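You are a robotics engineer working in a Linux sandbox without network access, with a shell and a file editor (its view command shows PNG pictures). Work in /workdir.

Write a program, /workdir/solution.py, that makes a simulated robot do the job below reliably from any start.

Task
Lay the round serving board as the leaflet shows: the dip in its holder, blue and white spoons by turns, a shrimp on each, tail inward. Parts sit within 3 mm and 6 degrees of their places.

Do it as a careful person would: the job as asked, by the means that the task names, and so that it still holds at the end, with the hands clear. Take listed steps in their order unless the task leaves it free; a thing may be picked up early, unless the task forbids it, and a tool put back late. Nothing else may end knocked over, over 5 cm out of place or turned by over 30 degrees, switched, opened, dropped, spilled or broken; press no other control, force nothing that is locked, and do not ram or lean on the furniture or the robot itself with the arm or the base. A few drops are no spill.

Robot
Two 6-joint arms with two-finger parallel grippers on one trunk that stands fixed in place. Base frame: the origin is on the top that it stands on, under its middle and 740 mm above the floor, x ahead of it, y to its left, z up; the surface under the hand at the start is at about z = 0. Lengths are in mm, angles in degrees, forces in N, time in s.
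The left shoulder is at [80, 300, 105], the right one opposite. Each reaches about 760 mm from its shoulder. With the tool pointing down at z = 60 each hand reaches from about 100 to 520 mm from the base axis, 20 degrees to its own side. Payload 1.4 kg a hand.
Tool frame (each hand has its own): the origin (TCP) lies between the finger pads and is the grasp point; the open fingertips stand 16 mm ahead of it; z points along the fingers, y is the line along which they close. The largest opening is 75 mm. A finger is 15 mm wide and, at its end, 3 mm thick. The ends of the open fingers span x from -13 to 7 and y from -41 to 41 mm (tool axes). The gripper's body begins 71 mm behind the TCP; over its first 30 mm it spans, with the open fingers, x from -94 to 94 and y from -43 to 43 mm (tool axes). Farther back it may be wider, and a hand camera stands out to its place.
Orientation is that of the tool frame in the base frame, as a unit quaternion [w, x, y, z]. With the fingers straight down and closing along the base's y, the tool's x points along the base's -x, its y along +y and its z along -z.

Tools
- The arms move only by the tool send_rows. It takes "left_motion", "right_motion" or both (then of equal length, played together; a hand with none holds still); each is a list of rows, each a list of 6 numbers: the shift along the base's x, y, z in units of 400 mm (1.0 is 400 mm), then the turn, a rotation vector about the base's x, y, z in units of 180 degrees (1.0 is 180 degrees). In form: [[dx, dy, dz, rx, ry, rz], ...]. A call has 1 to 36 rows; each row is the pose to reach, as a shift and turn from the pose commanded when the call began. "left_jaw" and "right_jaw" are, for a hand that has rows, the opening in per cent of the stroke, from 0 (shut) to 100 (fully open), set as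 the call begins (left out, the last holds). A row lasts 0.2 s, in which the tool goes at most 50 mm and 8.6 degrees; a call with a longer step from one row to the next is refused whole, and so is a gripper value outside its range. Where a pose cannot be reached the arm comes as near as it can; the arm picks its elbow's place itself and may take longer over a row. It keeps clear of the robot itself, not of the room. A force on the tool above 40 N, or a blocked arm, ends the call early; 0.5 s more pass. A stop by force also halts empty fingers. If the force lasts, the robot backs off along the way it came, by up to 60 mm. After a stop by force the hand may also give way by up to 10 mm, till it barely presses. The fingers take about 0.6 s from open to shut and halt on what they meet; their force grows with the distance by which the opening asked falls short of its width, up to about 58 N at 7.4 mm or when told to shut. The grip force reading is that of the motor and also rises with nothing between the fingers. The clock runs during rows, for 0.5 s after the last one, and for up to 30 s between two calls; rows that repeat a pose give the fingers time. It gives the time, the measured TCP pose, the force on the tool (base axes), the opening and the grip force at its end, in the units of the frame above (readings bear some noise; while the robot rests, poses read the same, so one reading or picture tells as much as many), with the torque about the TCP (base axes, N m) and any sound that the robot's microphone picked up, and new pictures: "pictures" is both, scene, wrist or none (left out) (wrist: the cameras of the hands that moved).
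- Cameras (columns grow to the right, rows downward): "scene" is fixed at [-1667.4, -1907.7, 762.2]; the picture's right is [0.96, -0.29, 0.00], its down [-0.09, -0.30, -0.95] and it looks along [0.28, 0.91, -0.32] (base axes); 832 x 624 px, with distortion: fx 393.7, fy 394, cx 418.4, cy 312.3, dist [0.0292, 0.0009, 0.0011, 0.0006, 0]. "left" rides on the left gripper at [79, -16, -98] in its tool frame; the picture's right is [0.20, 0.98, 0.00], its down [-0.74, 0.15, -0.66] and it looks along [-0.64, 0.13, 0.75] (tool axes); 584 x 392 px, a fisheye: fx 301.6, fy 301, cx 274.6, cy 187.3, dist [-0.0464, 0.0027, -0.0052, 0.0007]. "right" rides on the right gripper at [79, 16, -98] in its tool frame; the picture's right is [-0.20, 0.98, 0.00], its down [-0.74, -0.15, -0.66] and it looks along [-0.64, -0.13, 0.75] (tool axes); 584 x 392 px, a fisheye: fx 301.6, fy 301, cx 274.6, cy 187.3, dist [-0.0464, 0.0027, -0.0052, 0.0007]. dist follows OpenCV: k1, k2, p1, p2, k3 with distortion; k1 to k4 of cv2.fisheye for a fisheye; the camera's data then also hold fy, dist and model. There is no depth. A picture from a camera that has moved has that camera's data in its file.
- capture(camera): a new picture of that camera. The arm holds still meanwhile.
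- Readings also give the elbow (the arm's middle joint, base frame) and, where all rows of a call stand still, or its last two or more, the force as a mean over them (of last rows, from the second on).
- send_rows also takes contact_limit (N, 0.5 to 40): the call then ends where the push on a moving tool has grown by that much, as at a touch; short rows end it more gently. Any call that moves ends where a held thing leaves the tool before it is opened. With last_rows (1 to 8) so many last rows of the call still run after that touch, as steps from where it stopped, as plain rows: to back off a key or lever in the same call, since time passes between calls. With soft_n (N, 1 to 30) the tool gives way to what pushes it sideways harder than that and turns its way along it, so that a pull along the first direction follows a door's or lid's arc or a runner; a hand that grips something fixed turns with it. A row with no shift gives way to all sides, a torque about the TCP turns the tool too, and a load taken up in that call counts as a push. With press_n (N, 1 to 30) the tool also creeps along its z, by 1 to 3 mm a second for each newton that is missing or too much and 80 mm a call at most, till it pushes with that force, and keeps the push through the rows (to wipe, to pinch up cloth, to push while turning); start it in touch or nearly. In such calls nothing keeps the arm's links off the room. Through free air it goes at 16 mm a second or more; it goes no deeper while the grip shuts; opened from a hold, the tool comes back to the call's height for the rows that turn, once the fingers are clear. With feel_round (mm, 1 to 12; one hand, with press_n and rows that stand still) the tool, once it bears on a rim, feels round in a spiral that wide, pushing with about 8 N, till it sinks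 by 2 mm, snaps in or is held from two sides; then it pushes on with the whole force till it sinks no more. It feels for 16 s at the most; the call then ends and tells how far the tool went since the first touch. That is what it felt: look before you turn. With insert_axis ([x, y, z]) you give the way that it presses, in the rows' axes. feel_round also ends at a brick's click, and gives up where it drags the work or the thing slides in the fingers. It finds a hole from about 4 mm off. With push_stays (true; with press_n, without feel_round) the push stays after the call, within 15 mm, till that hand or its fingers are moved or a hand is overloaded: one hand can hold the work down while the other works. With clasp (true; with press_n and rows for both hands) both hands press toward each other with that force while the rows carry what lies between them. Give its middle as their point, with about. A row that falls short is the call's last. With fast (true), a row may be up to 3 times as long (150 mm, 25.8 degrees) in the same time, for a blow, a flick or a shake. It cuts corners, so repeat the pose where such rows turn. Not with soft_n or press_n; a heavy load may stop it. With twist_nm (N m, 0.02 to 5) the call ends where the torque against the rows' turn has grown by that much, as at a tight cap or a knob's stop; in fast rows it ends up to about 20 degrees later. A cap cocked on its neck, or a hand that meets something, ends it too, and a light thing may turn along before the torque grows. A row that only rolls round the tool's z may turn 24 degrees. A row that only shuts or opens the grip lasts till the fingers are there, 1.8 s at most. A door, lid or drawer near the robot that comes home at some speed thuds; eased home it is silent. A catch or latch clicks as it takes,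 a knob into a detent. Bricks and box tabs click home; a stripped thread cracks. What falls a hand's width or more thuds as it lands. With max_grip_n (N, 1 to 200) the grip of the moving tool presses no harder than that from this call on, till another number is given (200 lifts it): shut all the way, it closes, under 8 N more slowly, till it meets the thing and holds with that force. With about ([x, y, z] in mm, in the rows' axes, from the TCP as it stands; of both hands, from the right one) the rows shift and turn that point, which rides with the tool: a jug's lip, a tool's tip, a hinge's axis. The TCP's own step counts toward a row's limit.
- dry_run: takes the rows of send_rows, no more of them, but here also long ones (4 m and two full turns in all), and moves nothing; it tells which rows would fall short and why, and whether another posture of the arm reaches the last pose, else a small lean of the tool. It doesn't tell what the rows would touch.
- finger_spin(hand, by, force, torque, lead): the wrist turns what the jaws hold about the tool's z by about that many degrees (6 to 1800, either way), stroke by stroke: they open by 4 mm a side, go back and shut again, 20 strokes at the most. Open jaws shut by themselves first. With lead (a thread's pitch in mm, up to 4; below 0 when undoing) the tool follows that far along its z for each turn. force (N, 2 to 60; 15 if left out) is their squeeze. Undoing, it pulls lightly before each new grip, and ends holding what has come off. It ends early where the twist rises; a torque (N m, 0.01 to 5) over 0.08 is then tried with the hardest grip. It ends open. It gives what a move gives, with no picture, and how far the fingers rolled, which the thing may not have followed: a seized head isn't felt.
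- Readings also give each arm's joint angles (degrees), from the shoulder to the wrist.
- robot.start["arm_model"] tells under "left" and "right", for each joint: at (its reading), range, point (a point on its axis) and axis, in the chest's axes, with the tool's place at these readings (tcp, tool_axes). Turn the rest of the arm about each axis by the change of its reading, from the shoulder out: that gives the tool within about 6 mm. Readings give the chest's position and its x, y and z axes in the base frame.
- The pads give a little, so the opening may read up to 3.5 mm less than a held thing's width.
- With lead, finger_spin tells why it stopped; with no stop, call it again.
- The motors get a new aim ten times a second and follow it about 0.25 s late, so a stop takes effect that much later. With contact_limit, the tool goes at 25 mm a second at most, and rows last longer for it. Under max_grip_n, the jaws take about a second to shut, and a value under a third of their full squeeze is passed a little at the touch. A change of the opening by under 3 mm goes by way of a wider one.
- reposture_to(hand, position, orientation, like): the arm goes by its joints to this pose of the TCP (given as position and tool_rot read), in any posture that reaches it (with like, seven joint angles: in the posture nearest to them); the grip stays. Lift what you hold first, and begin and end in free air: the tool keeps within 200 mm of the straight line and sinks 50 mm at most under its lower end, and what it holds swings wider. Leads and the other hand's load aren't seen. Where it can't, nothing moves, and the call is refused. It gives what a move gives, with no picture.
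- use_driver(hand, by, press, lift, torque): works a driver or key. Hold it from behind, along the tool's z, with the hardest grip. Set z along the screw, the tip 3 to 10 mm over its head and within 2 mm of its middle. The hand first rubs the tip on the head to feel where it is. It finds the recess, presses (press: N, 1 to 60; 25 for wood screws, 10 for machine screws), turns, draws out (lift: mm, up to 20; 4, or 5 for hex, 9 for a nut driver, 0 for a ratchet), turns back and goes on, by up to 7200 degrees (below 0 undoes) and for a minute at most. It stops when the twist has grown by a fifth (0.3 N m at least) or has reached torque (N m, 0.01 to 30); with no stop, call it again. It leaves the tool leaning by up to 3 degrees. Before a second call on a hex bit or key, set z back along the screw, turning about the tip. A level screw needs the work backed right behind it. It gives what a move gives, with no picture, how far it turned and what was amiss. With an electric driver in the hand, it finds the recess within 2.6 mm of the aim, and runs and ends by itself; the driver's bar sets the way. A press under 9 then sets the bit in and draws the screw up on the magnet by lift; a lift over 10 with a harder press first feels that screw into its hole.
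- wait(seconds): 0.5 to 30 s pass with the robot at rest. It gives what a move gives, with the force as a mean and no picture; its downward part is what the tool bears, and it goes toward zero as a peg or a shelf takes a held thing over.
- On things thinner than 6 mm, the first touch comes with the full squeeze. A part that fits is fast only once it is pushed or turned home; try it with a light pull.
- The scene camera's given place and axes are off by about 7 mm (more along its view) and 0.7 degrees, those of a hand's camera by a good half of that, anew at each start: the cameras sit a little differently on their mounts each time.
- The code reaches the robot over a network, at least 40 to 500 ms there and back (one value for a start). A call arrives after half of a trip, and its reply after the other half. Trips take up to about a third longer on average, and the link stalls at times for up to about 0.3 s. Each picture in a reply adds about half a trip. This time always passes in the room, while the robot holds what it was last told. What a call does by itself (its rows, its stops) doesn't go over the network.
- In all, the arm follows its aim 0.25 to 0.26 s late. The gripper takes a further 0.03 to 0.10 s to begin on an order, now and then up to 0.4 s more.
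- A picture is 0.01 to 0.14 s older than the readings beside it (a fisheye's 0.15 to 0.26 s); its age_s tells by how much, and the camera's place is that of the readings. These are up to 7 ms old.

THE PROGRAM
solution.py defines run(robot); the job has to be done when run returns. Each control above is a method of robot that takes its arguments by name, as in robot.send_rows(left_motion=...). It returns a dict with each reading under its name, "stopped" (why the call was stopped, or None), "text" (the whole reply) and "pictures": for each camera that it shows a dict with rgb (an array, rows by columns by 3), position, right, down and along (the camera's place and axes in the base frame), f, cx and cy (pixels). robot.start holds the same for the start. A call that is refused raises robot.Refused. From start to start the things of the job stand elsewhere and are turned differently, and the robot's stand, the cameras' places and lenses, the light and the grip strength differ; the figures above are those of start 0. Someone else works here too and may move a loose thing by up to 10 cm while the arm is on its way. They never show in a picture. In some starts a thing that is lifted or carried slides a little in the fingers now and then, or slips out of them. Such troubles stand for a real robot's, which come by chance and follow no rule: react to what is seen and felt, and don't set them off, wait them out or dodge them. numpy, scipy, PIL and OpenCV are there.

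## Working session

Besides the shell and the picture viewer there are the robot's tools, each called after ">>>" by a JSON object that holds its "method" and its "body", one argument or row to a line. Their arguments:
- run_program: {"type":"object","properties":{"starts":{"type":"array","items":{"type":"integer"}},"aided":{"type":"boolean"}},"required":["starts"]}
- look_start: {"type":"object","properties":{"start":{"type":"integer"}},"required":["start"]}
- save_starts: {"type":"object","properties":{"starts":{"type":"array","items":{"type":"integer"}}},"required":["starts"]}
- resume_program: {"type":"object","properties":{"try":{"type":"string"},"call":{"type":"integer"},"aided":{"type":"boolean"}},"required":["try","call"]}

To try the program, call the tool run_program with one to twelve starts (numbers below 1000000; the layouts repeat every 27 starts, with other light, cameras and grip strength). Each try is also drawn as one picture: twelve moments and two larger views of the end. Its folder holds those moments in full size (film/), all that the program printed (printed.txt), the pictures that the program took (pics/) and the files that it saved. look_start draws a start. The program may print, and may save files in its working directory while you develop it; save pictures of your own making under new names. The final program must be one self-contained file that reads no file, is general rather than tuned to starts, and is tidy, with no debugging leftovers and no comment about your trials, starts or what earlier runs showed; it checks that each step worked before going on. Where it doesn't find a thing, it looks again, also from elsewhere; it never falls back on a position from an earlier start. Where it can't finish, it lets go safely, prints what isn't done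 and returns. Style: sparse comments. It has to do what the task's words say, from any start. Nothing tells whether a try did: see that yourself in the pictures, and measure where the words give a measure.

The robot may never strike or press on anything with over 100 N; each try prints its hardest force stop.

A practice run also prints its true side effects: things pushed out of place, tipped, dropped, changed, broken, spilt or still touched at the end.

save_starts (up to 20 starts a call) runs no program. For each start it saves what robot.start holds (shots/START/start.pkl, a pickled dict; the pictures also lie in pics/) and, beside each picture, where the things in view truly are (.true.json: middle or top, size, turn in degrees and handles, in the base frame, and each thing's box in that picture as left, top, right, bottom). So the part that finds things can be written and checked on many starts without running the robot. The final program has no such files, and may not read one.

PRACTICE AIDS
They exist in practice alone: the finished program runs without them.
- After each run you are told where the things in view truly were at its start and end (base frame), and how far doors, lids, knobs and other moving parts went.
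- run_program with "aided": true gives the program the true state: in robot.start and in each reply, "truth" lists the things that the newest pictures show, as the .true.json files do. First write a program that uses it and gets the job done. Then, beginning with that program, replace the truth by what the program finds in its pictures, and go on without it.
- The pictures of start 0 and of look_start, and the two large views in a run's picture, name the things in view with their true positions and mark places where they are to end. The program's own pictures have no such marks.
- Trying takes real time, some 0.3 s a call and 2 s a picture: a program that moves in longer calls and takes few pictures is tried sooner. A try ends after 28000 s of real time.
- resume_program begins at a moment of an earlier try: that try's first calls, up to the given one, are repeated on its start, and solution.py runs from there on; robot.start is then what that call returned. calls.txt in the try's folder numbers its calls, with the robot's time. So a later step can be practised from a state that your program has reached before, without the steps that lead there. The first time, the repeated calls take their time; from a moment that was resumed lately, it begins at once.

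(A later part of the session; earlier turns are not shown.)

```bash
cd /workdir && sed -n 288,315p src/80_job.py; cat src/10_geometry.py src/20_kinematics.py src/30_arm.py
```

```text
        self.check_grip()
        self.draw_out()
        lift(arm, DEPTH[kind])
        self.gauge()

    def draw_out(self):
        """Draws the load aside if something overhangs it."""
        arm, part, tool = self.arm, self.load, self.arm.tool()
        space, load = self.space(*self.beneath(part.pose)), apply(self.held, skin(part.kind)[::3])

        def cost(step):
            way = np.vstack([np.linspace((0, 0, 0), step, 4) + (0, 0, 9), step + np.outer(range(14, 58, 6), (0, 0, 1))])
            poses = np.array([shift(*spot[:2]) @ raised(arm, tool, spot[2]) for spot in way])
            spare = np.minimum(space.tree.query(apply(poses, load))[0].min(1) - 7, space.room(arm, arm.solve(poses), arm.opening) - 2)
            return norm(step) / 2 + 10 * step.any() + (np.minimum(spare, 0)**2).sum()

        step = np.zeros(3)
        if cost(step) > 14:
            step = min([step, *lathe([(length, 0) for length in range(8, 41, 8)], count=12)], key=cost)
        if step.any():
            note(' draw out', step, cost(np.zeros(3)), cost(step))
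            arm.glide(raised(arm, tool, 9), shift(*step) @ raised(arm, tool, 9))
            self.source = shift(*step) @ tool

    def check_grip(self):
        if self.arm.opening < WIDTH[self.load.kind] / 2:
            part, self.load = self.load, None
            part.pose = self.arm.tool() @ self.held
"""Lays the round serving board: holder, dip, blue spoons, white spoons, shrimps.

The arms first look over the table and calibrate themselves on what they see. Each part is then
found by its outline, carried level, measured in the fingers, set down and checked.
Lengths are in mm, angles in degrees; a pose is a 4 x 4 matrix.
"""
import contextlib
import copy
import functools
import itertools

import cv2
import numpy as np
from scipy.ndimage import gaussian_filter1d
from scipy.optimize import least_squares, linear_sum_assignment
from scipy.spatial import ConvexHull, cKDTree
from scipy.spatial.transform import Rotation

norm = np.linalg.norm
inv = np.linalg.inv
RANDOM = np.random.default_rng(0)


class Trouble(Exception):
    """A step did not work out."""


class Astray(Trouble):
    """A thing is not where it was taken to be."""


# Geometry

def turn(axis, angle):
    a = np.radians(angle)
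    i, j = (axis + 1) % 3, (axis + 2) % 3
    pose = np.tile(np.eye(4), np.shape(a) + (1, 1))
    pose[..., i, i] = pose[..., j, j] = np.cos(a)
    pose[..., j, i] = np.sin(a)
    pose[..., i, j] = -np.sin(a)
    return pose


def shift(x=0.0, y=0.0, z=0.0):
    pose = np.tile(np.eye(4), np.broadcast(x, y, z).shape + (1, 1))
    pose[..., 0, 3], pose[..., 1, 3], pose[..., 2, 3] = x, y, z
    return pose


def frame(rotation, position):
    pose = shift(*position)
    pose[:3, :3] = rotation.as_matrix()
    return pose


def apply(pose, points):
    return np.asarray(points) @ np.swapaxes(pose[..., :3, :3], -1, -2) + pose[..., None, :3, 3]


def nudge(pose, step):
    """The pose shifted by step[:3] and turned about its own origin by step[3:], in outer axes."""
    moved = pose.copy()
    moved[:3, :3] = cv2.Rodrigues(np.radians(np.asarray(step[3:], float)))[0] @ pose[:3, :3]
    moved[:3, 3] += step[:3]
    return moved


def between(a, b):
    """The step that nudges pose a to pose b."""
    spin = Rotation.from_matrix(b[:3, :3] @ a[:3, :3].T).as_rotvec(degrees=True)
    return np.r_[b[:3, 3] - a[:3, 3], spin]


def wrap(angle, period=360):
    return (angle + period / 2) % period - period / 2


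def bearing(y, x):
    return np.degrees(np.arctan2(y, x))


def yaw_of(pose):
    return bearing(pose[..., 1, 0], pose[..., 0, 0])


def tilt_of(pose):
    return np.degrees(np.arccos(np.clip(pose[..., 2, 2], -1, 1)))


def roll_of(pose):
    return bearing(pose[2, 1], pose[2, 2])


def level(pose, height):
    return shift(*pose[:2, 3], height) @ turn(2, yaw_of(pose))


def unit(v):
    return v / (norm(v, axis=-1, keepdims=True) + 1e-12)


def apart(a, b):
    return norm(a[:2, 3] - b[:2, 3])


# Kinematics, in the frame of an arm's foot at shoulder height

UPPER, FORE, FORE_RISE, WRIST, CRANK, HAND = 264.0, 245.0, 60.0, 74.0, 44.0, 166.3
JOINT_MIN = np.array([-148, -88, -62, -88, -88, -118.0])
JOINT_MAX = np.array([148, 118, 85, 88, 88, 118.0])
DOWN = turn(1, 180)
STROKE = 75.0


def links(q):
    """Poses of upper arm, forearm, wrist and tool."""
    q = np.moveaxis(np.asarray(q, float), -1, 0)
    upper = turn(2, q[0]) @ shift(20) @ turn(1, q[1])
    fore = upper @ shift(z=UPPER) @ turn(1, q[2])
    wrist = fore @ shift(FORE, 0, FORE_RISE) @ turn(1, q[3])
    roll = wrist @ shift(WRIST) @ turn(2, q[4]) @ turn(0, q[5])
    return upper, fore, wrist, roll @ (shift(HAND, 0, -CRANK) @ turn(1, 90))


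def wrist_centre(tool):
    return tool[..., :3, 3] - CRANK * tool[..., :3, 0] - HAND * tool[..., :3, 2]


def joints_for(tool):
    """Joint angles for tool poses, NaN beyond reach."""
    w = wrist_centre(tool)
    swing = bearing(w[..., 1], w[..., 0])
    m = turn(2, -swing) @ tool @ turn(1, -90)
    pitch = np.arctan2(-m[..., 2, 0], m[..., 0, 0])
    r = np.hypot(w[..., 0], w[..., 1]) - 20 - WRIST * np.cos(pitch)
    z = w[..., 2] + WRIST * np.sin(pitch)
    fore, span = np.hypot(FORE, FORE_RISE), np.hypot(r, z)
    with np.errstate(invalid="ignore"):
        lean = np.arccos((UPPER**2 + span**2 - fore**2) / (2 * UPPER * span))
        bend = np.arccos((span**2 - UPPER**2 - fore**2) / (2 * UPPER * fore))
    shoulder = bearing(r, z) - np.degrees(lean)
    elbow = np.degrees(bend) - bearing(FORE, FORE_RISE)
    side = np.degrees(np.arcsin(np.clip(m[..., 1, 0], -1, 1)))
    roll = bearing(-m[..., 1, 2], m[..., 1, 1])
    return np.stack([swing, shoulder, elbow, np.degrees(pitch) - shoulder - elbow, side, roll], -1)


def joint_room(q):
    """Degrees left to the nearest joint stop or to a stretched elbow."""
    return np.nan_to_num(np.minimum(q - JOINT_MIN, JOINT_MAX - q).min(-1), nan=-90)


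def to_polar(tool):
    """Wrist bearing and radius, tool height, tool yaw against the arm, tool pitch and roll."""
    w = wrist_centre(tool)
    swing = bearing(w[1], w[0])
    yaw, pitch, roll = Rotation.from_matrix((tool @ DOWN)[:3, :3]).as_euler("ZYX", degrees=True)
    return np.array([swing, np.hypot(w[0], w[1]), tool[2, 3], wrap(yaw - swing), pitch, roll])


def from_polar(polar):
    swing, radius, height, yaw, pitch, roll = np.moveaxis(polar, -1, 0)
    tool = turn(2, swing + yaw) @ turn(1, pitch) @ turn(0, roll) @ DOWN
    w = wrist_centre(tool)
    a = np.radians(swing)
    return shift(radius * np.cos(a) - w[..., 0], radius * np.sin(a) - w[..., 1], height) @ tool


def beads(a, b, count):
    """Balls (x, y, z, radius) strung from a to b."""
    return np.linspace(a, b, count)


UPPER_BALLS = beads((0, 0, 0, 38), (0, 0, UPPER, 36), 12)
FORE_BALLS = np.vstack([[(25, 0, 30, 42)], beads((60, 0, 60, 36), (FORE, 0, 60, 34), 7)])
WRIST_BALLS = np.array([(37, 0, 0, 33), (40, 0, 40, 26), (74, 0, 45, 31), (74, 0, 72, 33)])


def hand_balls(opening, sign):
    finger = np.vstack([
        beads((-5, 1.3, 10.5, 2.5), (4, 1.3, 10.5, 2.5), 3),
        beads((-12, 2, 3, 3), (4, 2, 3, 3), 4),
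        beads((-22, 3.5, -9, 4), (3, 3.5, -9, 4), 4),
        beads((-32, 6, -23, 6), (1, 6, -23, 6), 4),
        beads((-48, 10, -40, 9), (-1, 10, -40, 9), 4),
        beads((-87, 14, -63, 12), (-3, 14, -63, 12), 6)]) + (0, opening / 2, 0, 0)
    side = np.vstack([finger, beads((-80, 30, -82, 15), (-8, 30, -82, 15), 4)])
    return np.vstack([side, side * (1, -1, 1, 1),
                      beads((-44, 0, -105, 32), (-44, 0, -HAND, 32), 3),
                      beads((0, 0, -125, 9), (60, -12 * sign, -116, 9), 4),
                      [(87, -17 * sign, -108, 21)]])


# One arm: its readings, its calibration and its moves

# Calibration: joint zeros (6), camera mount (6), foot shift (3), foot tilt (2) and the lens
# (focal length, its excess in y, centre (2), distortion).
CAL_MEAN = np.array([.2, .5, -.1, 0, 0, 0, 0, 0, 0, -.1, -.1, .1, 0, 0, -2.4, .1, -.85, -.45, -.3, .85, -.4, 0])
CAL_SPREAD = np.array([.5, .4, .45, 2.4, 2, 2.4, .3, .3, .3, .2, .2, .2, 9, 3, 2.6, .25, .4, .5, .2, .6, .6, .002])
TIP = shift(0, .3, 1.3)
BACKLASH = np.array([.15, .02, 0, .03, .07, .06])
FRICTION = np.array([.28, .55, .52, .42, .45, .37])


class Arm:
    def __init__(self, robot, side):
        self.robot, self.side = robot, side
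        self.sign = s = 1 if side == "left" else -1
        self.foot = shift(60, 300 * s, 105)
        axes = [[.2034 * s, -.7385, -.6428], [.9791, .1534 * s, .1334 * s], [0, -.6565, .7543]]
        self.mount = frame(Rotation.from_matrix(axes), (78.5, -16.3 * s, -99.8))
        self.grey = np.full(3, 80, np.float32)
        self.cal = CAL_MEAN.copy()
        self.play, self.trim, self.drag = np.zeros((3, 6))
        self.q, self.snags = None, []
        self.read(robot.start)
        self.aim = self.q.copy()

    def read(self, reply, path=()):
        s, side = self.sign, self.side
        a = reply[side + "_joint angles"]
        direct = np.array([-s * a[0], a[1], a[3] - 90, a[4], s * (a[5] - 90), -s * a[6]])
        probe = links(direct + np.vstack([np.zeros(6), .1 * np.eye(6)]))[3][:, :3, 3]
        slope = (probe[1:] - probe[0]) / .1
        miss = reply[side + "_position"] - self.foot[:3, 3] - probe[0]
        q = direct + np.linalg.solve(slope @ slope.T + 12 * np.eye(6), slope @ miss)
        if self.q is not None:
            link = self.q + self.play
            for row in path:
                passed = np.clip(link, row - BACKLASH, row + BACKLASH)
                link = np.where(abs(row - q) > 1.2, passed, link)
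            self.play = np.clip(link - q, -BACKLASH, BACKLASH)
        self.q = q
        self.opening = reply[side + "_gripper_width"]

    def base(self, cal=None):
        cal = self.cal if cal is None else cal
        return nudge(self.foot, np.r_[cal[12:17], 0])

    def camera_mount(self, cal=None):
        return nudge(np.eye(4), (self.cal if cal is None else cal)[6:12]) @ self.mount

    def bias(self, q, cal=None):
        """True minus read joint angles: zero offsets and droop."""
        bias = np.zeros(np.shape(q)) + (self.cal if cal is None else cal)[:6]
        pitch = np.radians(q[..., 1:4].sum(-1))
        bias[..., 1] += .24 * np.sin(np.radians(q[..., 1]))
        bias[..., 3] += .6 * np.cos(pitch)
        bias[..., 4] -= .36 * np.sin(np.radians(q[..., 4])) * np.sin(pitch)
        return bias

    def tool(self, q=None, cal=None):
        """The true pose of the tool at these (or the present) readings."""
        q = self.q + self.play if q is None else q
        return self.base(cal) @ links(q + self.bias(q, cal))[3] @ TIP

    def solve(self, tool):
        q = joints_for(inv(self.base()) @ tool @ inv(TIP))
        return q - self.bias(q - self.cal[:6])

    def balls(self, q, opening):
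        """Centres and radii of the balls that cover upper arm, forearm, wrist and hand."""
        groups = UPPER_BALLS, FORE_BALLS, WRIST_BALLS, hand_balls(opening, self.sign)
        poses = [self.base() @ link for link in links(q + self.bias(q))]
        poses[3] = poses[3] @ TIP
        return [(apply(pose, group[:, :3]), group[:, 3]) for pose, group in zip(poses, groups)]

    def rows(self, path):
        poses = links(np.vstack([self.aim, path]))[3]
        return [(between(poses[0], pose) / np.repeat([400, 180], 3)).tolist() for pose in poses[1:]]

    def friction(self):
        return FRICTION + np.eye(6)[1] * .6 * np.sin(np.radians(max(self.q[1], -20)))

    def glide(self, *tools):
        """Goes straight from pose to pose, each joint's aim ahead of it by its friction."""
        legs = zip([self.tool(self.q), *tools], tools)
        path = self.solve(np.array([nudge(a, k / 11 * between(a, b)) for a, b in legs for k in range(1, 12)]))
        if joint_room(path).min() < -1.5:
            raise Trouble(f"the {self.side} arm is too short")
        rows = paced(np.vstack([self.q, path]), .35)
        ahead = rows + self.friction() * np.clip((rows - np.vstack([self.q, rows[:-1]])) / .1, -1, 1)
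        self.trim, self.drag = np.zeros((2, 6))
        drive({self: np.clip([*ahead, ahead[-1], rows[-1]], JOINT_MIN, JOINT_MAX)})

    def correct(self, held, miss):
        """Nudges the frame held, chiefly by the wrist. What a joint falls short adds to its next aim."""
        poses = self.tool(self.q + .1 * np.eye(7, 6, -1)) @ held
        slope = np.stack([between(poses[0], pose) for pose in poses[1:]], 1) / .1
        scale, ease = np.array([.3, .3, .5, .9, .9, .5]), np.array([.15, .5, .2, .7, .7, 1.5])
        gain = slope * ease / scale[:, None]
        step = ease * np.linalg.solve(gain.T @ gain + np.eye(6), gain.T @ (miss / scale))
        step /= max(1, abs(step).max() / 2.5)
        wish, sense = self.q + step, step / (abs(step) + .12)
        drive({self: np.clip([wish + self.trim + sense * (self.friction() + self.drag)] * 3, JOINT_MIN, JOINT_MAX)})
        self.trim = np.clip(self.trim + .35 * (wish - self.q), -.8, .8)
        self.drag = np.clip(self.drag + .4 * sense * (wish - self.q), -.8 * self.friction(), .3)

    def anchor(self, reply):
        """After a stop the commanded pose is known only roughly; this sets it to the one read."""
        self.aim = self.q.copy()
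        pose = self.foot @ links(self.aim)[3]
        spin = np.roll(Rotation.from_matrix(pose[:3, :3]).as_quat(), 1)
        with contextlib.suppress(self.robot.Refused):
            self.read(self.robot.reposture_to(hand=self.side, position=pose[:3, 3].tolist(), orientation=spin.tolist(),
                                              like=list(reply[self.side + "_joint angles"])))

    def set_jaws(self, opening, **options):
        drive({self: [self.aim] * 2}, opening, **options)


def paced(path, pace=1.0):
    """Rows along a dense joint path, short enough for the robot, and eased at both ends."""
    tool, step, swing = links(path)[3], 42 * pace, 7.8 * pace
    cosine = (np.einsum("nij,nij->n", tool[1:, :3, :3], tool[:-1, :3, :3]) - 1) / 2
    cost = np.max([norm(np.diff(tool[:, :3, 3], axis=0), axis=1) / step,
                   np.degrees(np.arccos(np.clip(cosine, -1, 1))) / swing,
                   abs(np.diff(path, axis=0)).max(1) / (1.3 * swing)], 0)
    run = np.r_[0, np.cumsum(cost + 1e-9)]
    total = run[-1]
    marks = [total]
    if total > .8:
        marks = np.r_[np.linspace(.4, total - .3, int(np.ceil(total - .7)) + 1), total]
    return np.stack([np.interp(marks, run, joint) for joint in path.T], 1)


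def drive(paths, opening=None, **options):
    """Sends joint paths ({arm: rows}) and returns the last reply. Raises Trouble on a stop."""
    count = max(len(path) for path in paths.values())
    pictures = options.pop("pictures", "none")
    for begin in range(0, count, 36):
        index = np.arange(begin, min(begin + 36, count))
        parts = {arm: np.asarray(path)[np.minimum(index, len(path) - 1)]
                 for arm, path in paths.items()}
        for arm, part in parts.items():
            options[arm.side + "_motion"] = arm.rows(part)
            if opening is not None and begin == 0:
                options[arm.side + "_jaw"] = float(np.clip(100 * opening / STROKE, 0, 100))
            else:
                options.pop(arm.side + "_jaw", None)
        reply = arm.robot.send_rows(pictures=pictures if begin + 36 >= count else "none", **options)
        amiss = reply["stopped"]
        for arm, part in parts.items():
            arm.read(reply, () if reply["stopped"] else part)
            arm.aim = part[-1].copy()
            if reply["stopped"] or "out of reach" in reply["text"] and abs(arm.aim - arm.q).max() > 1.2:
                arm.anchor(reply)
                amiss = amiss or f"the {arm.side} arm fell short"
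        if amiss:
            raise Trouble(amiss)
    return reply
```

```bash
cd /workdir && cat src/70_scene.py src/40_shapes.py; cat dev/w1.py dev/nt.sh dev/rep.sh dev/fk.sh
```

```text
# Getting to know the table

SWEEP = np.array([
    (0, -25, 22, 83, 0, 0), (-35, -25, 30, 80, 0, 15), (-70, -22, 22, 83, 10, 0),
    (-100, -25, 30, 83, 0, 0), (-60, 8, -12, 83, -10, -20), (-22, 10, -15, 80, 12, 15),
    (22, 10, -15, 80, -12, -15), (60, 8, -12, 83, 10, 20), (100, -25, 30, 83, 0, 0),
    (70, -22, 22, 83, -10, 0), (35, -25, 30, 80, 0, -15)])
FOUND = .62


class Scene:
    def __init__(self, robot):
        self.arms = [Arm(robot, side) for side in ("left", "right")]
        self.board, self.parts, self.leaflets = None, [], []
        self.bare, self.clutter = np.ones(TABLE.shape[:2]), np.zeros((1, 3))

    def of(self, kind):
        return [part for part in self.parts if part.kind == kind]

    def things(self):
        return [thing for thing in [self.board, *self.parts, *self.leaflets] if thing is not None]

    def space(self, *without):
        things = [thing for thing in self.things() if thing not in without]
        return Space(things, self.clutter, {arm: parked(arm) for arm in self.arms})

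    def travel(self, arm, goal, without=(), load=None, opening=None):
        space = self.space(*without)
        for other in self.arms:
            if other is not arm and abs(other.aim - parked(other)).max() > 3:
                drive({other: paced(space.route(other, parked(other)))})
        drive({arm: paced(space.route(arm, goal, load), 1 if load is None else .8)}, opening)

    def look(self, arm):
        reply = drive({arm: [arm.aim]}, pictures="wrist")
        view = View(arm, reply["pictures"][arm.side])
        view.mask(self.blocking(arm))
        return view

    def blocking(self, arm):
        other = self.arms[arm is self.arms[0]]
        return [(POLE[:, :3], POLE[:, 3]), *other.balls(other.q, other.opening)]

    def nearest(self, place):
        return min(self.arms, key=lambda arm: norm(arm.foot[:3, 3] - place))

    def look_at(self, arm, place, distance, count):
        views = []
        for posture in vantages(self.space(), arm, place, distance, count):
            with contextlib.suppress(Trouble):
                self.travel(arm, posture, opening=STROKE)
                views.append(self.look(arm))
        return views

    def sweep(self):
        """Looks round with both arms; learns each camera's grey and its place on the hand."""
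        views, blocking = [], []
        for posture in SWEEP:
            paths = {arm: [*paced(np.linspace(arm.aim, posture, 40)), posture, posture] for arm in self.arms}
            with contextlib.suppress(Trouble):
                reply = drive(paths, STROKE, pictures="wrist")
                views += [View(arm, reply["pictures"][arm.side]) for arm in self.arms]
                blocking += [self.blocking(arm) for arm in self.arms]
        drive({arm: paced(np.linspace(arm.aim, parked(arm), 40)) for arm in self.arms})
        for arm in self.arms:
            learn_camera([view for view in views if view.arm is arm])
        for view, balls in zip(views, blocking):
            view.update()
            view.mask(balls)
        return views

    def spot_board(self, views):
        for place in patches(views, TABLE, "board")[:6]:
            for view in sorted(views, key=lambda view: -view.clearness(place, BOARD_RADIUS))[:3]:
                pose = board_in(view, shift(*place) @ turn(2, np.arange(0, 60, 6)))
                if pose is not None:
                    return shift(*pose[:2, 3]) @ turn(2, yaw_of(pose))
        return None

    def follow_board(self, views):
        """Finds the board, with what is on it, where it has been moved to."""
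        board = self.board

        def fit(pose, view):
            board.move(pose)
            return agreement(view.sights([board, *board.riders], 2), board, *board.riders)

        for _ in self.roam(views, board.middle, .5):
            for place in patches(views, TABLE, "board")[:2]:
                disc = Thing("disc", shift(*place), board.shape)
                disc.hidden_below = board.hidden_below
                try_out(views, disc, lying(disc), (30, 16, 8, 4))
                view = max(views, key=lambda view: view.clearness(disc.middle, BOARD_RADIUS))
                board.move(max(disc.pose @ turn(2, np.arange(0, 360, 2)), key=lambda pose: fit(pose, view)))
                if try_out(views, board, lying(board)) > FOUND:
                    return
        raise Astray("the board is not to be seen")

    def chart(self, views):
        """Maps the bare table, the leaflets, and all that is neither bare nor known."""
        self.bare = top_view(views, TABLE, "table", 0)[1]
        self.leaflets = [leaflet for leaflet in find_leaflets(self.bare, views) if not any(
            (abs(apply(inv(leaflet.pose), [part.middle])[0, :2] - (95, 0)) < (95, 190)).all() for part in self.parts)]
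        strange = TABLE[::3, ::3][cv2.erode(cv2.blur(self.bare, (5, 5)), np.ones((7, 7)))[::3, ::3] < .2]
        strange = strange[(strange[:, 0] > 170) | (abs(strange[:, 1]) > 450) & (strange[:, 0] > 60)]
        for thing in self.things():
            # The tray lies round the shrimps and is low.
            margin = {"shrimp": 190, "leaflet": 70}.get(thing.kind, 50)
            strange = strange[cKDTree(apply(thing.pose, skin(thing.kind))[:, :2]).query(strange[:, :2])[0] > margin]
        self.clutter = np.vstack([strange + (0, 0, height) for height in (15, 40, 65, 90, 110)])

    def survey(self):
        views = self.sweep()
        self.chart(views)
        for _ in self.roam(views, np.array([300.0, 0, 0]), 2):
            pose = self.spot_board(views)
            if pose is not None:
                break
        else:
            raise Trouble("the board is not to be seen")
        self.board = Thing("board", pose)
        for arm in self.arms:
            views += self.look_at(arm, self.board.middle, 260, 8)
        calibrate(views, self.board, self.arms)
        for _ in range(2):
            for kind in PARTS:
                self.find(views, kind)
            adjust(views, {t: lying(t) for t in [self.board, *self.parts]}, arms=self.arms)
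        self.chart(views)
        for kind in PARTS:
            if len(self.of(kind)) < PARTS[kind]:
                self.search(kind, np.mean([t.middle for t in self.of(kind) or [self.board]], 0), views)
        adjust(views, {t: lying(t) for t in [self.board, *self.parts]}, (3, 2), self.arms)
        self.chart(views)
        note('survey', self, views)

    def find(self, views, kind):
        """Adds the parts of this kind that the views show. Returns places worth a closer look."""
        doubtful = []
        if len(self.of(kind)) == PARTS[kind] or not views:
            return doubtful
        on_board = norm(TABLE - self.board.pose[:3, 3], axis=2, keepdims=True) < BOARD_RADIUS
        for place in patches(views, TABLE + on_board * (0, 0, BOARD_TOP), kind)[:25]:
            if any(norm(part.pose[:2, 3] - place[:2]) < 18 for part in self.of(kind)):
                continue
            thing, score = recognise(views, kind, place)
            if score < .35 or any(apart(part.pose, thing.pose) < 22 for part in self.of(kind)):
                continue
            if score < FOUND + .2 * all(view.clearness(place, 30) < .35 for view in views):
                doubtful.append((-score, *thing.middle))
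                continue
            self.parts.append(thing)
            if len(self.of(kind)) == PARTS[kind]:
                break
        return [np.array(entry[1:]) for entry in sorted(doubtful)]

    def roam(self, views, around, enough, hints=()):
        """Adds views of the hinted places, then of all that are not yet seen well, nearest first."""
        grid = corners(np.arange(20, 600, 140), np.arange(-840, 841, 140), [15])
        grid = sorted(grid, key=lambda place: norm(place - around))
        visited = []
        while True:
            yield
            unseen = (p for p in grid if max((view.clearness(p, 70) for view in views), default=0) < enough)
            place = next((p for p in itertools.chain(hints, unseen) if all(norm(p - v) > 30 for v in visited)), None)
            if place is None or len(visited) > 30:
                return
            visited.append(place)
            arm = self.nearest(place)
            if norm(arm.foot[:2, 3] - place[:2]) < 680:
                views += self.look_at(arm, place, 220, 2)

    def search(self, kind, around, views):
        hints = [] if views else [around]
        for _ in self.roam(views, around, .3, hints):
            hints[:] = self.find(views, kind)[:2] or hints
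            if len(self.of(kind)) == PARTS[kind]:
                return


def learn_camera(views):
    arm = views[0].arm
    pixels = np.vstack([view.rgb[10:150:6, 120:430:6].reshape(-1, 3) for view in views])
    grey = np.percentile(pixels, 30, axis=0)
    for bounds in [((-.9, -.2, -.25), (.4, .16, .2), (.1, .1, .1))] * 2 + [COLOURS["table"]]:
        grey = np.median(pixels[likeness(tones(pixels / grey), np.array(bounds)) > .5], 0)
    arm.grey = grey.astype(np.float32)
    mean = copy.copy(views[0])
    mean.rgb = np.mean([view.rgb for view in views], 0)
    mean.free = mean.free * (np.arange(len(mean.free)) < 270)[:, None]
    fingers = Thing("hand", mean.tool, finger_shape(STROKE))
    adjust([mean], {fingers: np.array([8, 8, 8, .3, .3, .3])}, (24, 12, 6, 3, 2, 2), slack=RIGID)
    arm.mount = inv(fingers.pose) @ mean.pose


def calibrate(views, board, arms):
    """Calibrates the arms on the board: roughly by its pose in each view, then by its edges."""
    poses = [(view, board_in(view, [board.pose])) for view in views if view.shows(board)]
    poses = [(view, inv(view.pose) @ pose) for view, pose in poses if pose is not None]

    def unpack(x):
        return dict(zip(arms, CAL_MEAN + x[3:].reshape(2, -1) * CAL_SPREAD)), nudge(board.pose, [*x[:2], 0, 0, 0, x[2]])

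    def misses(x):
        cal, pose = unpack(x)
        return np.concatenate([x[3:]] + [
            between(pose, v.arm.tool(v.q, cal[v.arm]) @ v.arm.camera_mount(cal[v.arm]) @ seen) / (2, 2, 2, 1, 1, 1)
            for v, seen in poses])

    cal, board.pose = unpack(least_squares(misses, np.zeros(3 + 2 * len(CAL_MEAN)), loss="soft_l1", max_nfev=15).x)
    for arm in arms:
        arm.cal = cal[arm]
    for view in views:
        view.update()
    adjust(views, {board: lying(board)}, (8, 4, 2), arms)


# The things: convex pieces, each with the colour that it shows at its outline

BOARD_RADIUS, BOARD_TOP, SEAT_RING, SEAT_FLOOR = 135.0, 23.0, 98.0, 17.0


def ring(a, b, z, count=36):
    t = np.linspace(0, 2 * np.pi, count, endpoint=False)
    return np.stack([a * np.cos(t), b * np.sin(t), np.full(count, z)], 1)


def lathe(profile, stretch=1.0, count=36):
    return np.vstack([ring(stretch * r, r, z, count) for r, z in profile])


def roll_shape(sections):
    return np.vstack([ring(r, .93 * r, x, 20)[:, [2, 0, 1]] + (0, 0, z) for x, r, z in sections])


def corners(xs, ys, zs):
    return np.array(list(itertools.product(xs, ys, zs)), float)


def spoon_shape(colour):
    bowl = np.vstack([ring(*size) for size in (
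        (33, 21.9, 19.5), (33.2, 22, 18.3), (31.1, 20.2, 10.8), (27.6, 17.5, 6.8), (22, 13.2, 0))])
    handle = [corners([x], [-y, y], [z - 2.1, z]) for x, y, z in (
        (31, 7.7, 17.7), (42, 6.9, 24.9), (52, 6.7, 30.3), (62, 7.3, 33),
        (72, 8.2, 34), (81, 8.2, 32.9), (84.8, 3.2, 33.2))]
    return [(colour, bowl)] + [(colour, np.vstack(pair)) for pair in zip(handle, handle[1:])]


def shrimp_shape():
    body = roll_shape([(-22, 11.1, 0), (-16, 13.5, 0), (16, 13.3, 0), (22, 10.8, 0)])
    neck = roll_shape([(-21, 7.9, -.4), (-35, 3.5, 6.9)])
    fin = np.array([(x, y, 6.7 - .49 * (x + 35) + z) for z in (-.8, .8) for x, y in (
        (-34, 0), (-35, 3.1), (-41, 7.8), (-46.1, 8.9), (-49.2, 6), (-47.7, 0))])
    return [("crust", body), ("flesh", neck), ("tail", fin), ("tail", fin * (1, -1, 1))]


def finger_shape(opening):
    cuts = [np.vstack([corners([x0], [y, y0], [z]), corners([x1], [y, y1], [z])])
            for z, x0, x1, y, y0, y1 in (
                (13.05, -3.8, 3.8, 0, 2, 2), (12.05, -7.1, 6.3, 0, 2.6, 2.6),
                (-13.15, -28.7, 5.6, .7, 6.7, 7.4), (-55.15, -66.3, 6, 3.5, 22, 24.5),
                (-72, -100, 7, 3.5, 24, 27))]
    return [("black", (np.vstack(piece) + (0, opening / 2, 0)) * (1, side, 1))
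            for side in (-1, 1) for piece in (cuts[:3], cuts[2:])]


def rim(a, b, z, poses=np.eye(4)):
    """Points on the edge of a hollow, and directions along it."""
    along = ring(-b, -a, 0) @ turn(2, 90)[:3, :3] @ np.swapaxes(poses[..., :3, :3], -1, -2)
    return np.c_[apply(poses, ring(a, b, z)).reshape(-1, 3), along.reshape(-1, 3)]


RIMS = {
    "board": ("wood", np.vstack([rim(23.5, 23.5, BOARD_TOP),
                                 rim(23.35, 14.5, BOARD_TOP, turn(2, 60 * np.arange(6)) @ shift(SEAT_RING))])),
    "holder": ("lip", rim(25.5, 25.5, 27.8)),
    "dip": ("white", rim(21.65, 21.65, 41)),
}
SHAPES = {
    "board": [("wood", lathe([(134.7, BOARD_TOP - 1.15), (134.7, 0)], count=120))],
    "leaflet": [("white", np.vstack([corners([-6, 190], [-220, 220], [0]), corners([184], [-220, 220], [265])]))],
    "holder": [("copper", lathe([(28.7, 27.8), (28.1, 7)])), ("copper", lathe([(21, 7), (21, .8)]))],
    "dip": [("white", lathe([(24.3, 41), (24.1, 1.4)]))],
    "blue spoon": spoon_shape("blue"),
    "white spoon": spoon_shape("white"),
    "shrimp": shrimp_shape(),
}
PARTS = {"holder": 1, "dip": 1, "blue spoon": 3, "white spoon": 3, "shrimp": 6}
REST_HEIGHT = {"shrimp": 13.5}
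ROUND = ("holder", "dip")


@functools.cache
def skin(kind):
    """Points that cover a thing's surface."""
    step = {"board": 7.0, "leaflet": 12.0}.get(kind, 4.0)
    cover = []
    for _, points in SHAPES[kind]:
        grid = corners(*(np.arange(lo, hi + step, step) for lo, hi in zip(points.min(0), points.max(0))))
        faces = ConvexHull(points).equations
        depth = grid @ faces[:, :3].T + faces[:, 3]
        near = abs(depth.max(1)) <= step / 2
        cover += [points, (grid - depth.max(1)[:, None] * faces[depth.argmax(1), :3])[near]]
    return np.vstack(cover)


class Thing:
    def __init__(self, kind, pose, shape=None):
        self.kind, self.pose = kind, pose
        self.shape = shape or SHAPES[kind]
        self.points = np.vstack([points for _, points in self.shape])
        self.hidden_below = BOARD_TOP - 3 if kind == "board" else -np.inf
        self.seat, self.riders = None, []

    def move(self, pose):
        for rider in self.riders:
            rider.pose = pose @ inv(self.pose) @ rider.pose
        self.pose = pose

    @property
    def middle(self):
        return apply(self.pose, [(self.points.min(0) + self.points.max(0)) / 2])[0]


from lg import *
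L=load(sys.argv[1],False);x,y=float(sys.argv[2]),float(sys.argv[3]);last=None
for i,(n,k,r) in enumerate(L):
    if not int(sys.argv[5])<=i<=int(sys.argv[6]): continue
    for t in r.get('truth') or []:
        if sys.argv[4] in t['name'] and np.hypot(t['centre'][0]-x,t['centre'][1]-y)<30:
            s=(t['centre'],t['yaw'],t.get('tilt'))
            if s!=last: print(i,t['name'],*s)
            last=s
awk -v a=$2 -v b=$3 '{n=substr($1,2)+0; if(n>=a&&n<=b)print}' /workdir/runs/$1/notes.txt | sed 's/  */ /g; s/\[ /[/g; s/ \]/]/g; s/ [0-9]*s\]/]/; s/-0\. /0 /g; s/ 0\. / 0 /g' | cut -c1-${4:-200}
cd /workdir/dev; for d in ../runs/$1_*; do python ev.py $d 2>/dev/null | sed 's/ |.*//;s/^[0-9]*_start//' | tr '\n' ' '; echo "sets=$(grep -c ' set ' $d/notes.txt) $(grep 'PROBE\|prod\|TROUBLE\|draw out\| room [0-9.]* .* est\|jam' $d/notes.txt | grep -v 'make room' | sed 's/ [0-9]*s\] *\(TROUBLE [A-Za-z]*(.\)*/ /; s/stopped in row [0-9]* ([a-z]* hand): //; s/; the commanded.*//; s/the //g; s/  */ /g; s/.)$//' | cut -c2-42 | uniq -f1 | head -${2:-10} | tr '\n' '|')"; done
cd /workdir/dev; export OMP_NUM_THREADS=1 OPENBLAS_NUM_THREADS=1
(python fake.py $(seq 0 2 26) > /tmp/f0.txt 2>&1 &  python fake.py $(seq 1 2 26) > /tmp/f1.txt 2>&1; wait); cat /tmp/f0.txt /tmp/f1.txt | sort -n | uniq | cut -c1-200
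```

```bash
cd /workdir/dev && ls ../runs | tail -9; sh nt.sh 028_start3 345 392 150
```

```text
027_start92
028_start0
028_start10
028_start2
028_start23
028_start3
028_start6
028_start72
028_start88
[346] gauge 42.9 0.94 0.93 [-0.1 0.1 0 0.2 0 0.]
[346] board 0.12 0.9 [] [0.2 0.1 -0.4 0.1 -0.2 0.] | err [1.2 -0.8 0.2] yaw 0.0 true tilt 2 z [20.0, 56.0]
[346] miss [-0.7 0.7 -3.9 -1. -1.3 -0.]
[347] gauge 42.9 0.94 0.93 [-0.1 0.1 0 0.2 0 0.]
[347] board 0.12 0.89 [] [0.2 0.1 -0.5 0.1 -0.2 0.] | err [1.2 -0.8 0.2] yaw 0.0 true tilt 2 z [20.0, 56.0]
[349] gauge 42.9 0.94 0.93 [-0.2 -0.1 0.1 0.1 -0.3 0.1]
[349] board 0.15 0.78 [] [0.2 -0.5 0.3 0.1 -0.3 -0.2] | err [1.3 0.4 -0.2] yaw 0.1 true tilt 0 z [27.0, 62.0]
[349] miss [0.6 0.1 -10.7 -0.1 -0.3 -0.1]
[351] gauge 42.9 0.94 0.91 [-0.2 -0.1 0.1 0 -0.5 0.2]
[351] board 0.12 0.91 [] [0.2 0.1 -0.2 0.2 -0.2 -0.1] | err [0.7 -0.5 0.4] yaw -0.0 true tilt 1 z [22.0, 57.0]
[351] miss [0.4 0.8 -5.2 -0.4 -0.6 0.]
[353] gauge 42.9 0.94 0.93 [-0.1 0 0.1 0.1 -0.2 0.1]
[353] board 0.12 0.91 [] [0.1 0.1 -0.4 0.2 -0.2 -0.1] | err [1.4 -0.5 -0.2] yaw 0.1 true tilt 1 z [20.0, 55.0]
[353] miss [-0.3 0.6 -3.6 -0.7 -0.8 -0.1]
[355] gauge 42.9 0.94 0.93 [-0.2 0 0.1 0 -0.4 0.2]
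[355] board 0.12 0.89 [] [0.1 0.1 -0.5 0.2 -0.2 -0.] | err [1.7 -0.4 -0.1] yaw -0.3 true tilt 1 z [20.0, 55.0]
[355] miss [-0.6 0.5 -3.7 -1. -1.1 0.3]
[356] gauge 42.9 0.94 0.93 [-0.2 -0.1 0.1 0 -0.4 0.1]
[356] board 0.12 0.9 [] [0.1 0.1 -0.5 0.2 -0.2 -0.] | err [1.7 -0.4 -0.1] yaw -0.3 true tilt 1 z [20.0, 55.0]
[358] gauge 42.9 0.93 0.93 [-0.3 -0.1 0.2 -0.1 -0.5 0.2]
[358] board 0.12 0.77 [] [0.3 -0.2 0.4 0.1 -0.3 -0.1] | err [1.7 -0.4 -0.1] yaw -0.6 true tilt 1 z [24.0, 59.0]
[358] miss [1.7 -2.3 -7.7 -0.4 -0.7 -0.4]
[360] gauge 42.9 0.93 0.93 [-0.2 -0.1 0.2 0.1 -0.3 0.1]
[360] board 0.12 0.78 [] [0.2 0.1 0.4 0.2 -0.3 0.] | err [2. -0.5 0.] yaw 0.2 true tilt 0 z [25.0, 59.0]
[360] miss [0.4 -0.1 -7.8 0.1 -0.5 -0.2]
[362] gauge 42.9 0.94 0.93 [-0.2 -0.1 0.1 0 -0.4 0.1]
[362] board 0.12 0.88 [] [0.2 0.5 -0.3 0.1 -0.2 0.1] | err [1.8 -1.3 -0.2] yaw 0.1 true tilt 1 z [20.0, 55.0]
[362] miss [-0.3 0.4 -3.6 -0.4 -0.9 -0.1]
[364] gauge 42.9 0.93 0.93 [-0.2 -0.1 0.2 0.2 -0.3 0.]
[364] board 0.12 0.88 [] [0.4 0.5 -0.3 0.1 -0.2 0.1] | err [1.9 -0.2 -0.2] yaw 0.0 true tilt 1 z [20.0, 55.0]
[364] miss [-0.4 0.4 -3.5 -0.5 -0.9 -0.]
[365] gauge 42.9 0.94 0.93 [-0.2 -0.1 0.2 0.2 -0.3 0.]
[365] board 0.11 0.88 [] [0.5 0.5 -0.3 0.1 -0.2 0.1] | err [1.9 -0.2 -0.2] yaw 0.0 true tilt 1 z [20.0, 55.0]
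[367] gauge 42.9 0.93 0.93 [-0.3 -0.1 0.2 0 -0.5 0.2]
[367] board 0.13 0.79 [] [0.1 -0.3 0.3 0.1 -0.3 -0.1] | err [1.2 -0.6 -0.2] yaw 0.2 true tilt 1 z [25.0, 60.0]
[367] miss [1.3 -1.3 -8.7 -0.3 -0.5 -0.2]
[369] gauge 42.9 0.93 0.94 [-0.2 -0.1 0.2 0.3 -0.3 0.]
[369] board 0.14 0.8 [] [0. -0.2 0.3 0.1 -0.3 -0.1] | err [1.7 -0.7 -0.4] yaw 0.2 true tilt 1 z [25.0, 60.0]
[369] miss [-0.3 -0.1 -8.6 -0.1 -0.2 -0.2]
[371] gauge 42.9 0.39 0.98 TAKEN [0.4 0.2 1.1 3. -4.9 -0.1]
[371] board 0.13 0.91 [] [0.3 0.5 -0.2 0.2 -0.2 0.] | err [0.2 -1.3 1.2] yaw -0.1 true tilt 6 z [13.0, 59.0]
[371] miss [0.1 0.4 -5.5 -3.5 3.8 0.]
[373] gauge 42.9 0.74 0.98 TAKEN [0.5 0.3 0.4 1.4 -2. -0.1]
[373] board 0.13 0.93 [] [0.5 0.5 -0.3 0.2 -0.2 0.] | err [-0.3 -1.8 1.9] yaw -0.4 true tilt 8 z [9.0, 60.0]
[373] miss [0.2 0.6 -5.2 -5. 5.3 0.2]
[374] gauge 42.9 0.98 0.98 [0.1 0.1 -0.1 0.3 0 -0.1]
[374] board 0.13 0.9 [] [0.4 0.5 -0.3 0.2 -0.2 0.] | err [-0.2 -1.8 1.9] yaw -0.4 true tilt 8 z [9.0, 60.0]
[376] gauge 42.9 0.98 0.98 [0.1 0.1 -0.1 0.2 -0.1 -0.]
[376] board 0.14 0.81 [] [0.3 -0.8 0.2 0.1 -0.3 -0.1] | err [-0.2 -1.1 2.1] yaw 0.0 true tilt 1 z [23.0, 60.0]
[376] miss [-0.1 -2.2 -9. -0.4 -0.3 -0.]
[378] gauge 42.9 0.98 0.97 [0.1 0.1 -0.2 0.4 -0.1 -0.1]
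[378] board 0.13 0.8 [] [-0.1 -0.6 0.2 0.1 -0.2 -0.2] | err [0.5 -0.7 1.9] yaw 0.1 true tilt 1 z [22.0, 58.0]
[378] miss [-0.8 -1.5 -7.9 -0.4 -0.4 -0.1]
[380] gauge 42.9 0.98 0.97 [0.1 0.1 -0.1 0.4 -0.1 -0.1]
[380] board 0.12 0.79 [] [-0.3 -0.7 -0.1 0 -0.2 -0.1] | err [-0.1 -0.6 1.3] yaw -0.1 true tilt 1 z [23.0, 58.0]
[380] miss [-0.1 0.4 -8. 0.2 -0.6 0.1]
[382] gauge 42.9 0.98 0.98 [0.1 0.1 -0.1 0.3 -0.1 -0.]
[382] board 0.12 0.8 [] [-0.1 -0.5 -0.1 0 -0.2 -0.] | err [0 -0.9 2.1] yaw -0.0 true tilt 0 z [19.0, 54.0]
[382] miss [-1. 0.5 -3.7 -0.1 -1.1 0.]
[384] gauge 42.9 0.98 0.97 [0.1 0.1 -0.2 0.4 -0.1 -0.1]
[384] board 0.11 0.79 [] [0.1 -0.8 -0.2 0 -0.2 -0.1] | err [0. -0.8 2.] yaw 0.0 true tilt 0 z [19.0, 54.0]
[384] miss [-1. 0.5 -3.5 -0.2 -1.3 -0.]
[384] TROUBLE Trouble('the white spoon does not go into its place')
[385] deliver None [34.8 101. 0.] [-91.8 -11. 47.6 49.3 5.1 -53.6]
[387] gauge 42.9 0.34 0.97 TAKEN [0.9 -0.4 0.1 -1.6 -2.4 1.8]
[389] gauge 42.9 0.97 0.96 [0.6 -0.3 -0.7 -0.2 -0.2 -0.]
[389] miss [-0.9 -0.5 -5.3 0 0.2 -0.1]
[391] gauge 42.9 0.97 0.97 [0.5 -0.3 -1. 0.6 0.4 -0.1]
[391] miss [-0.9 -0.3 -1.7 -0.5 0.2 -0.1]
```

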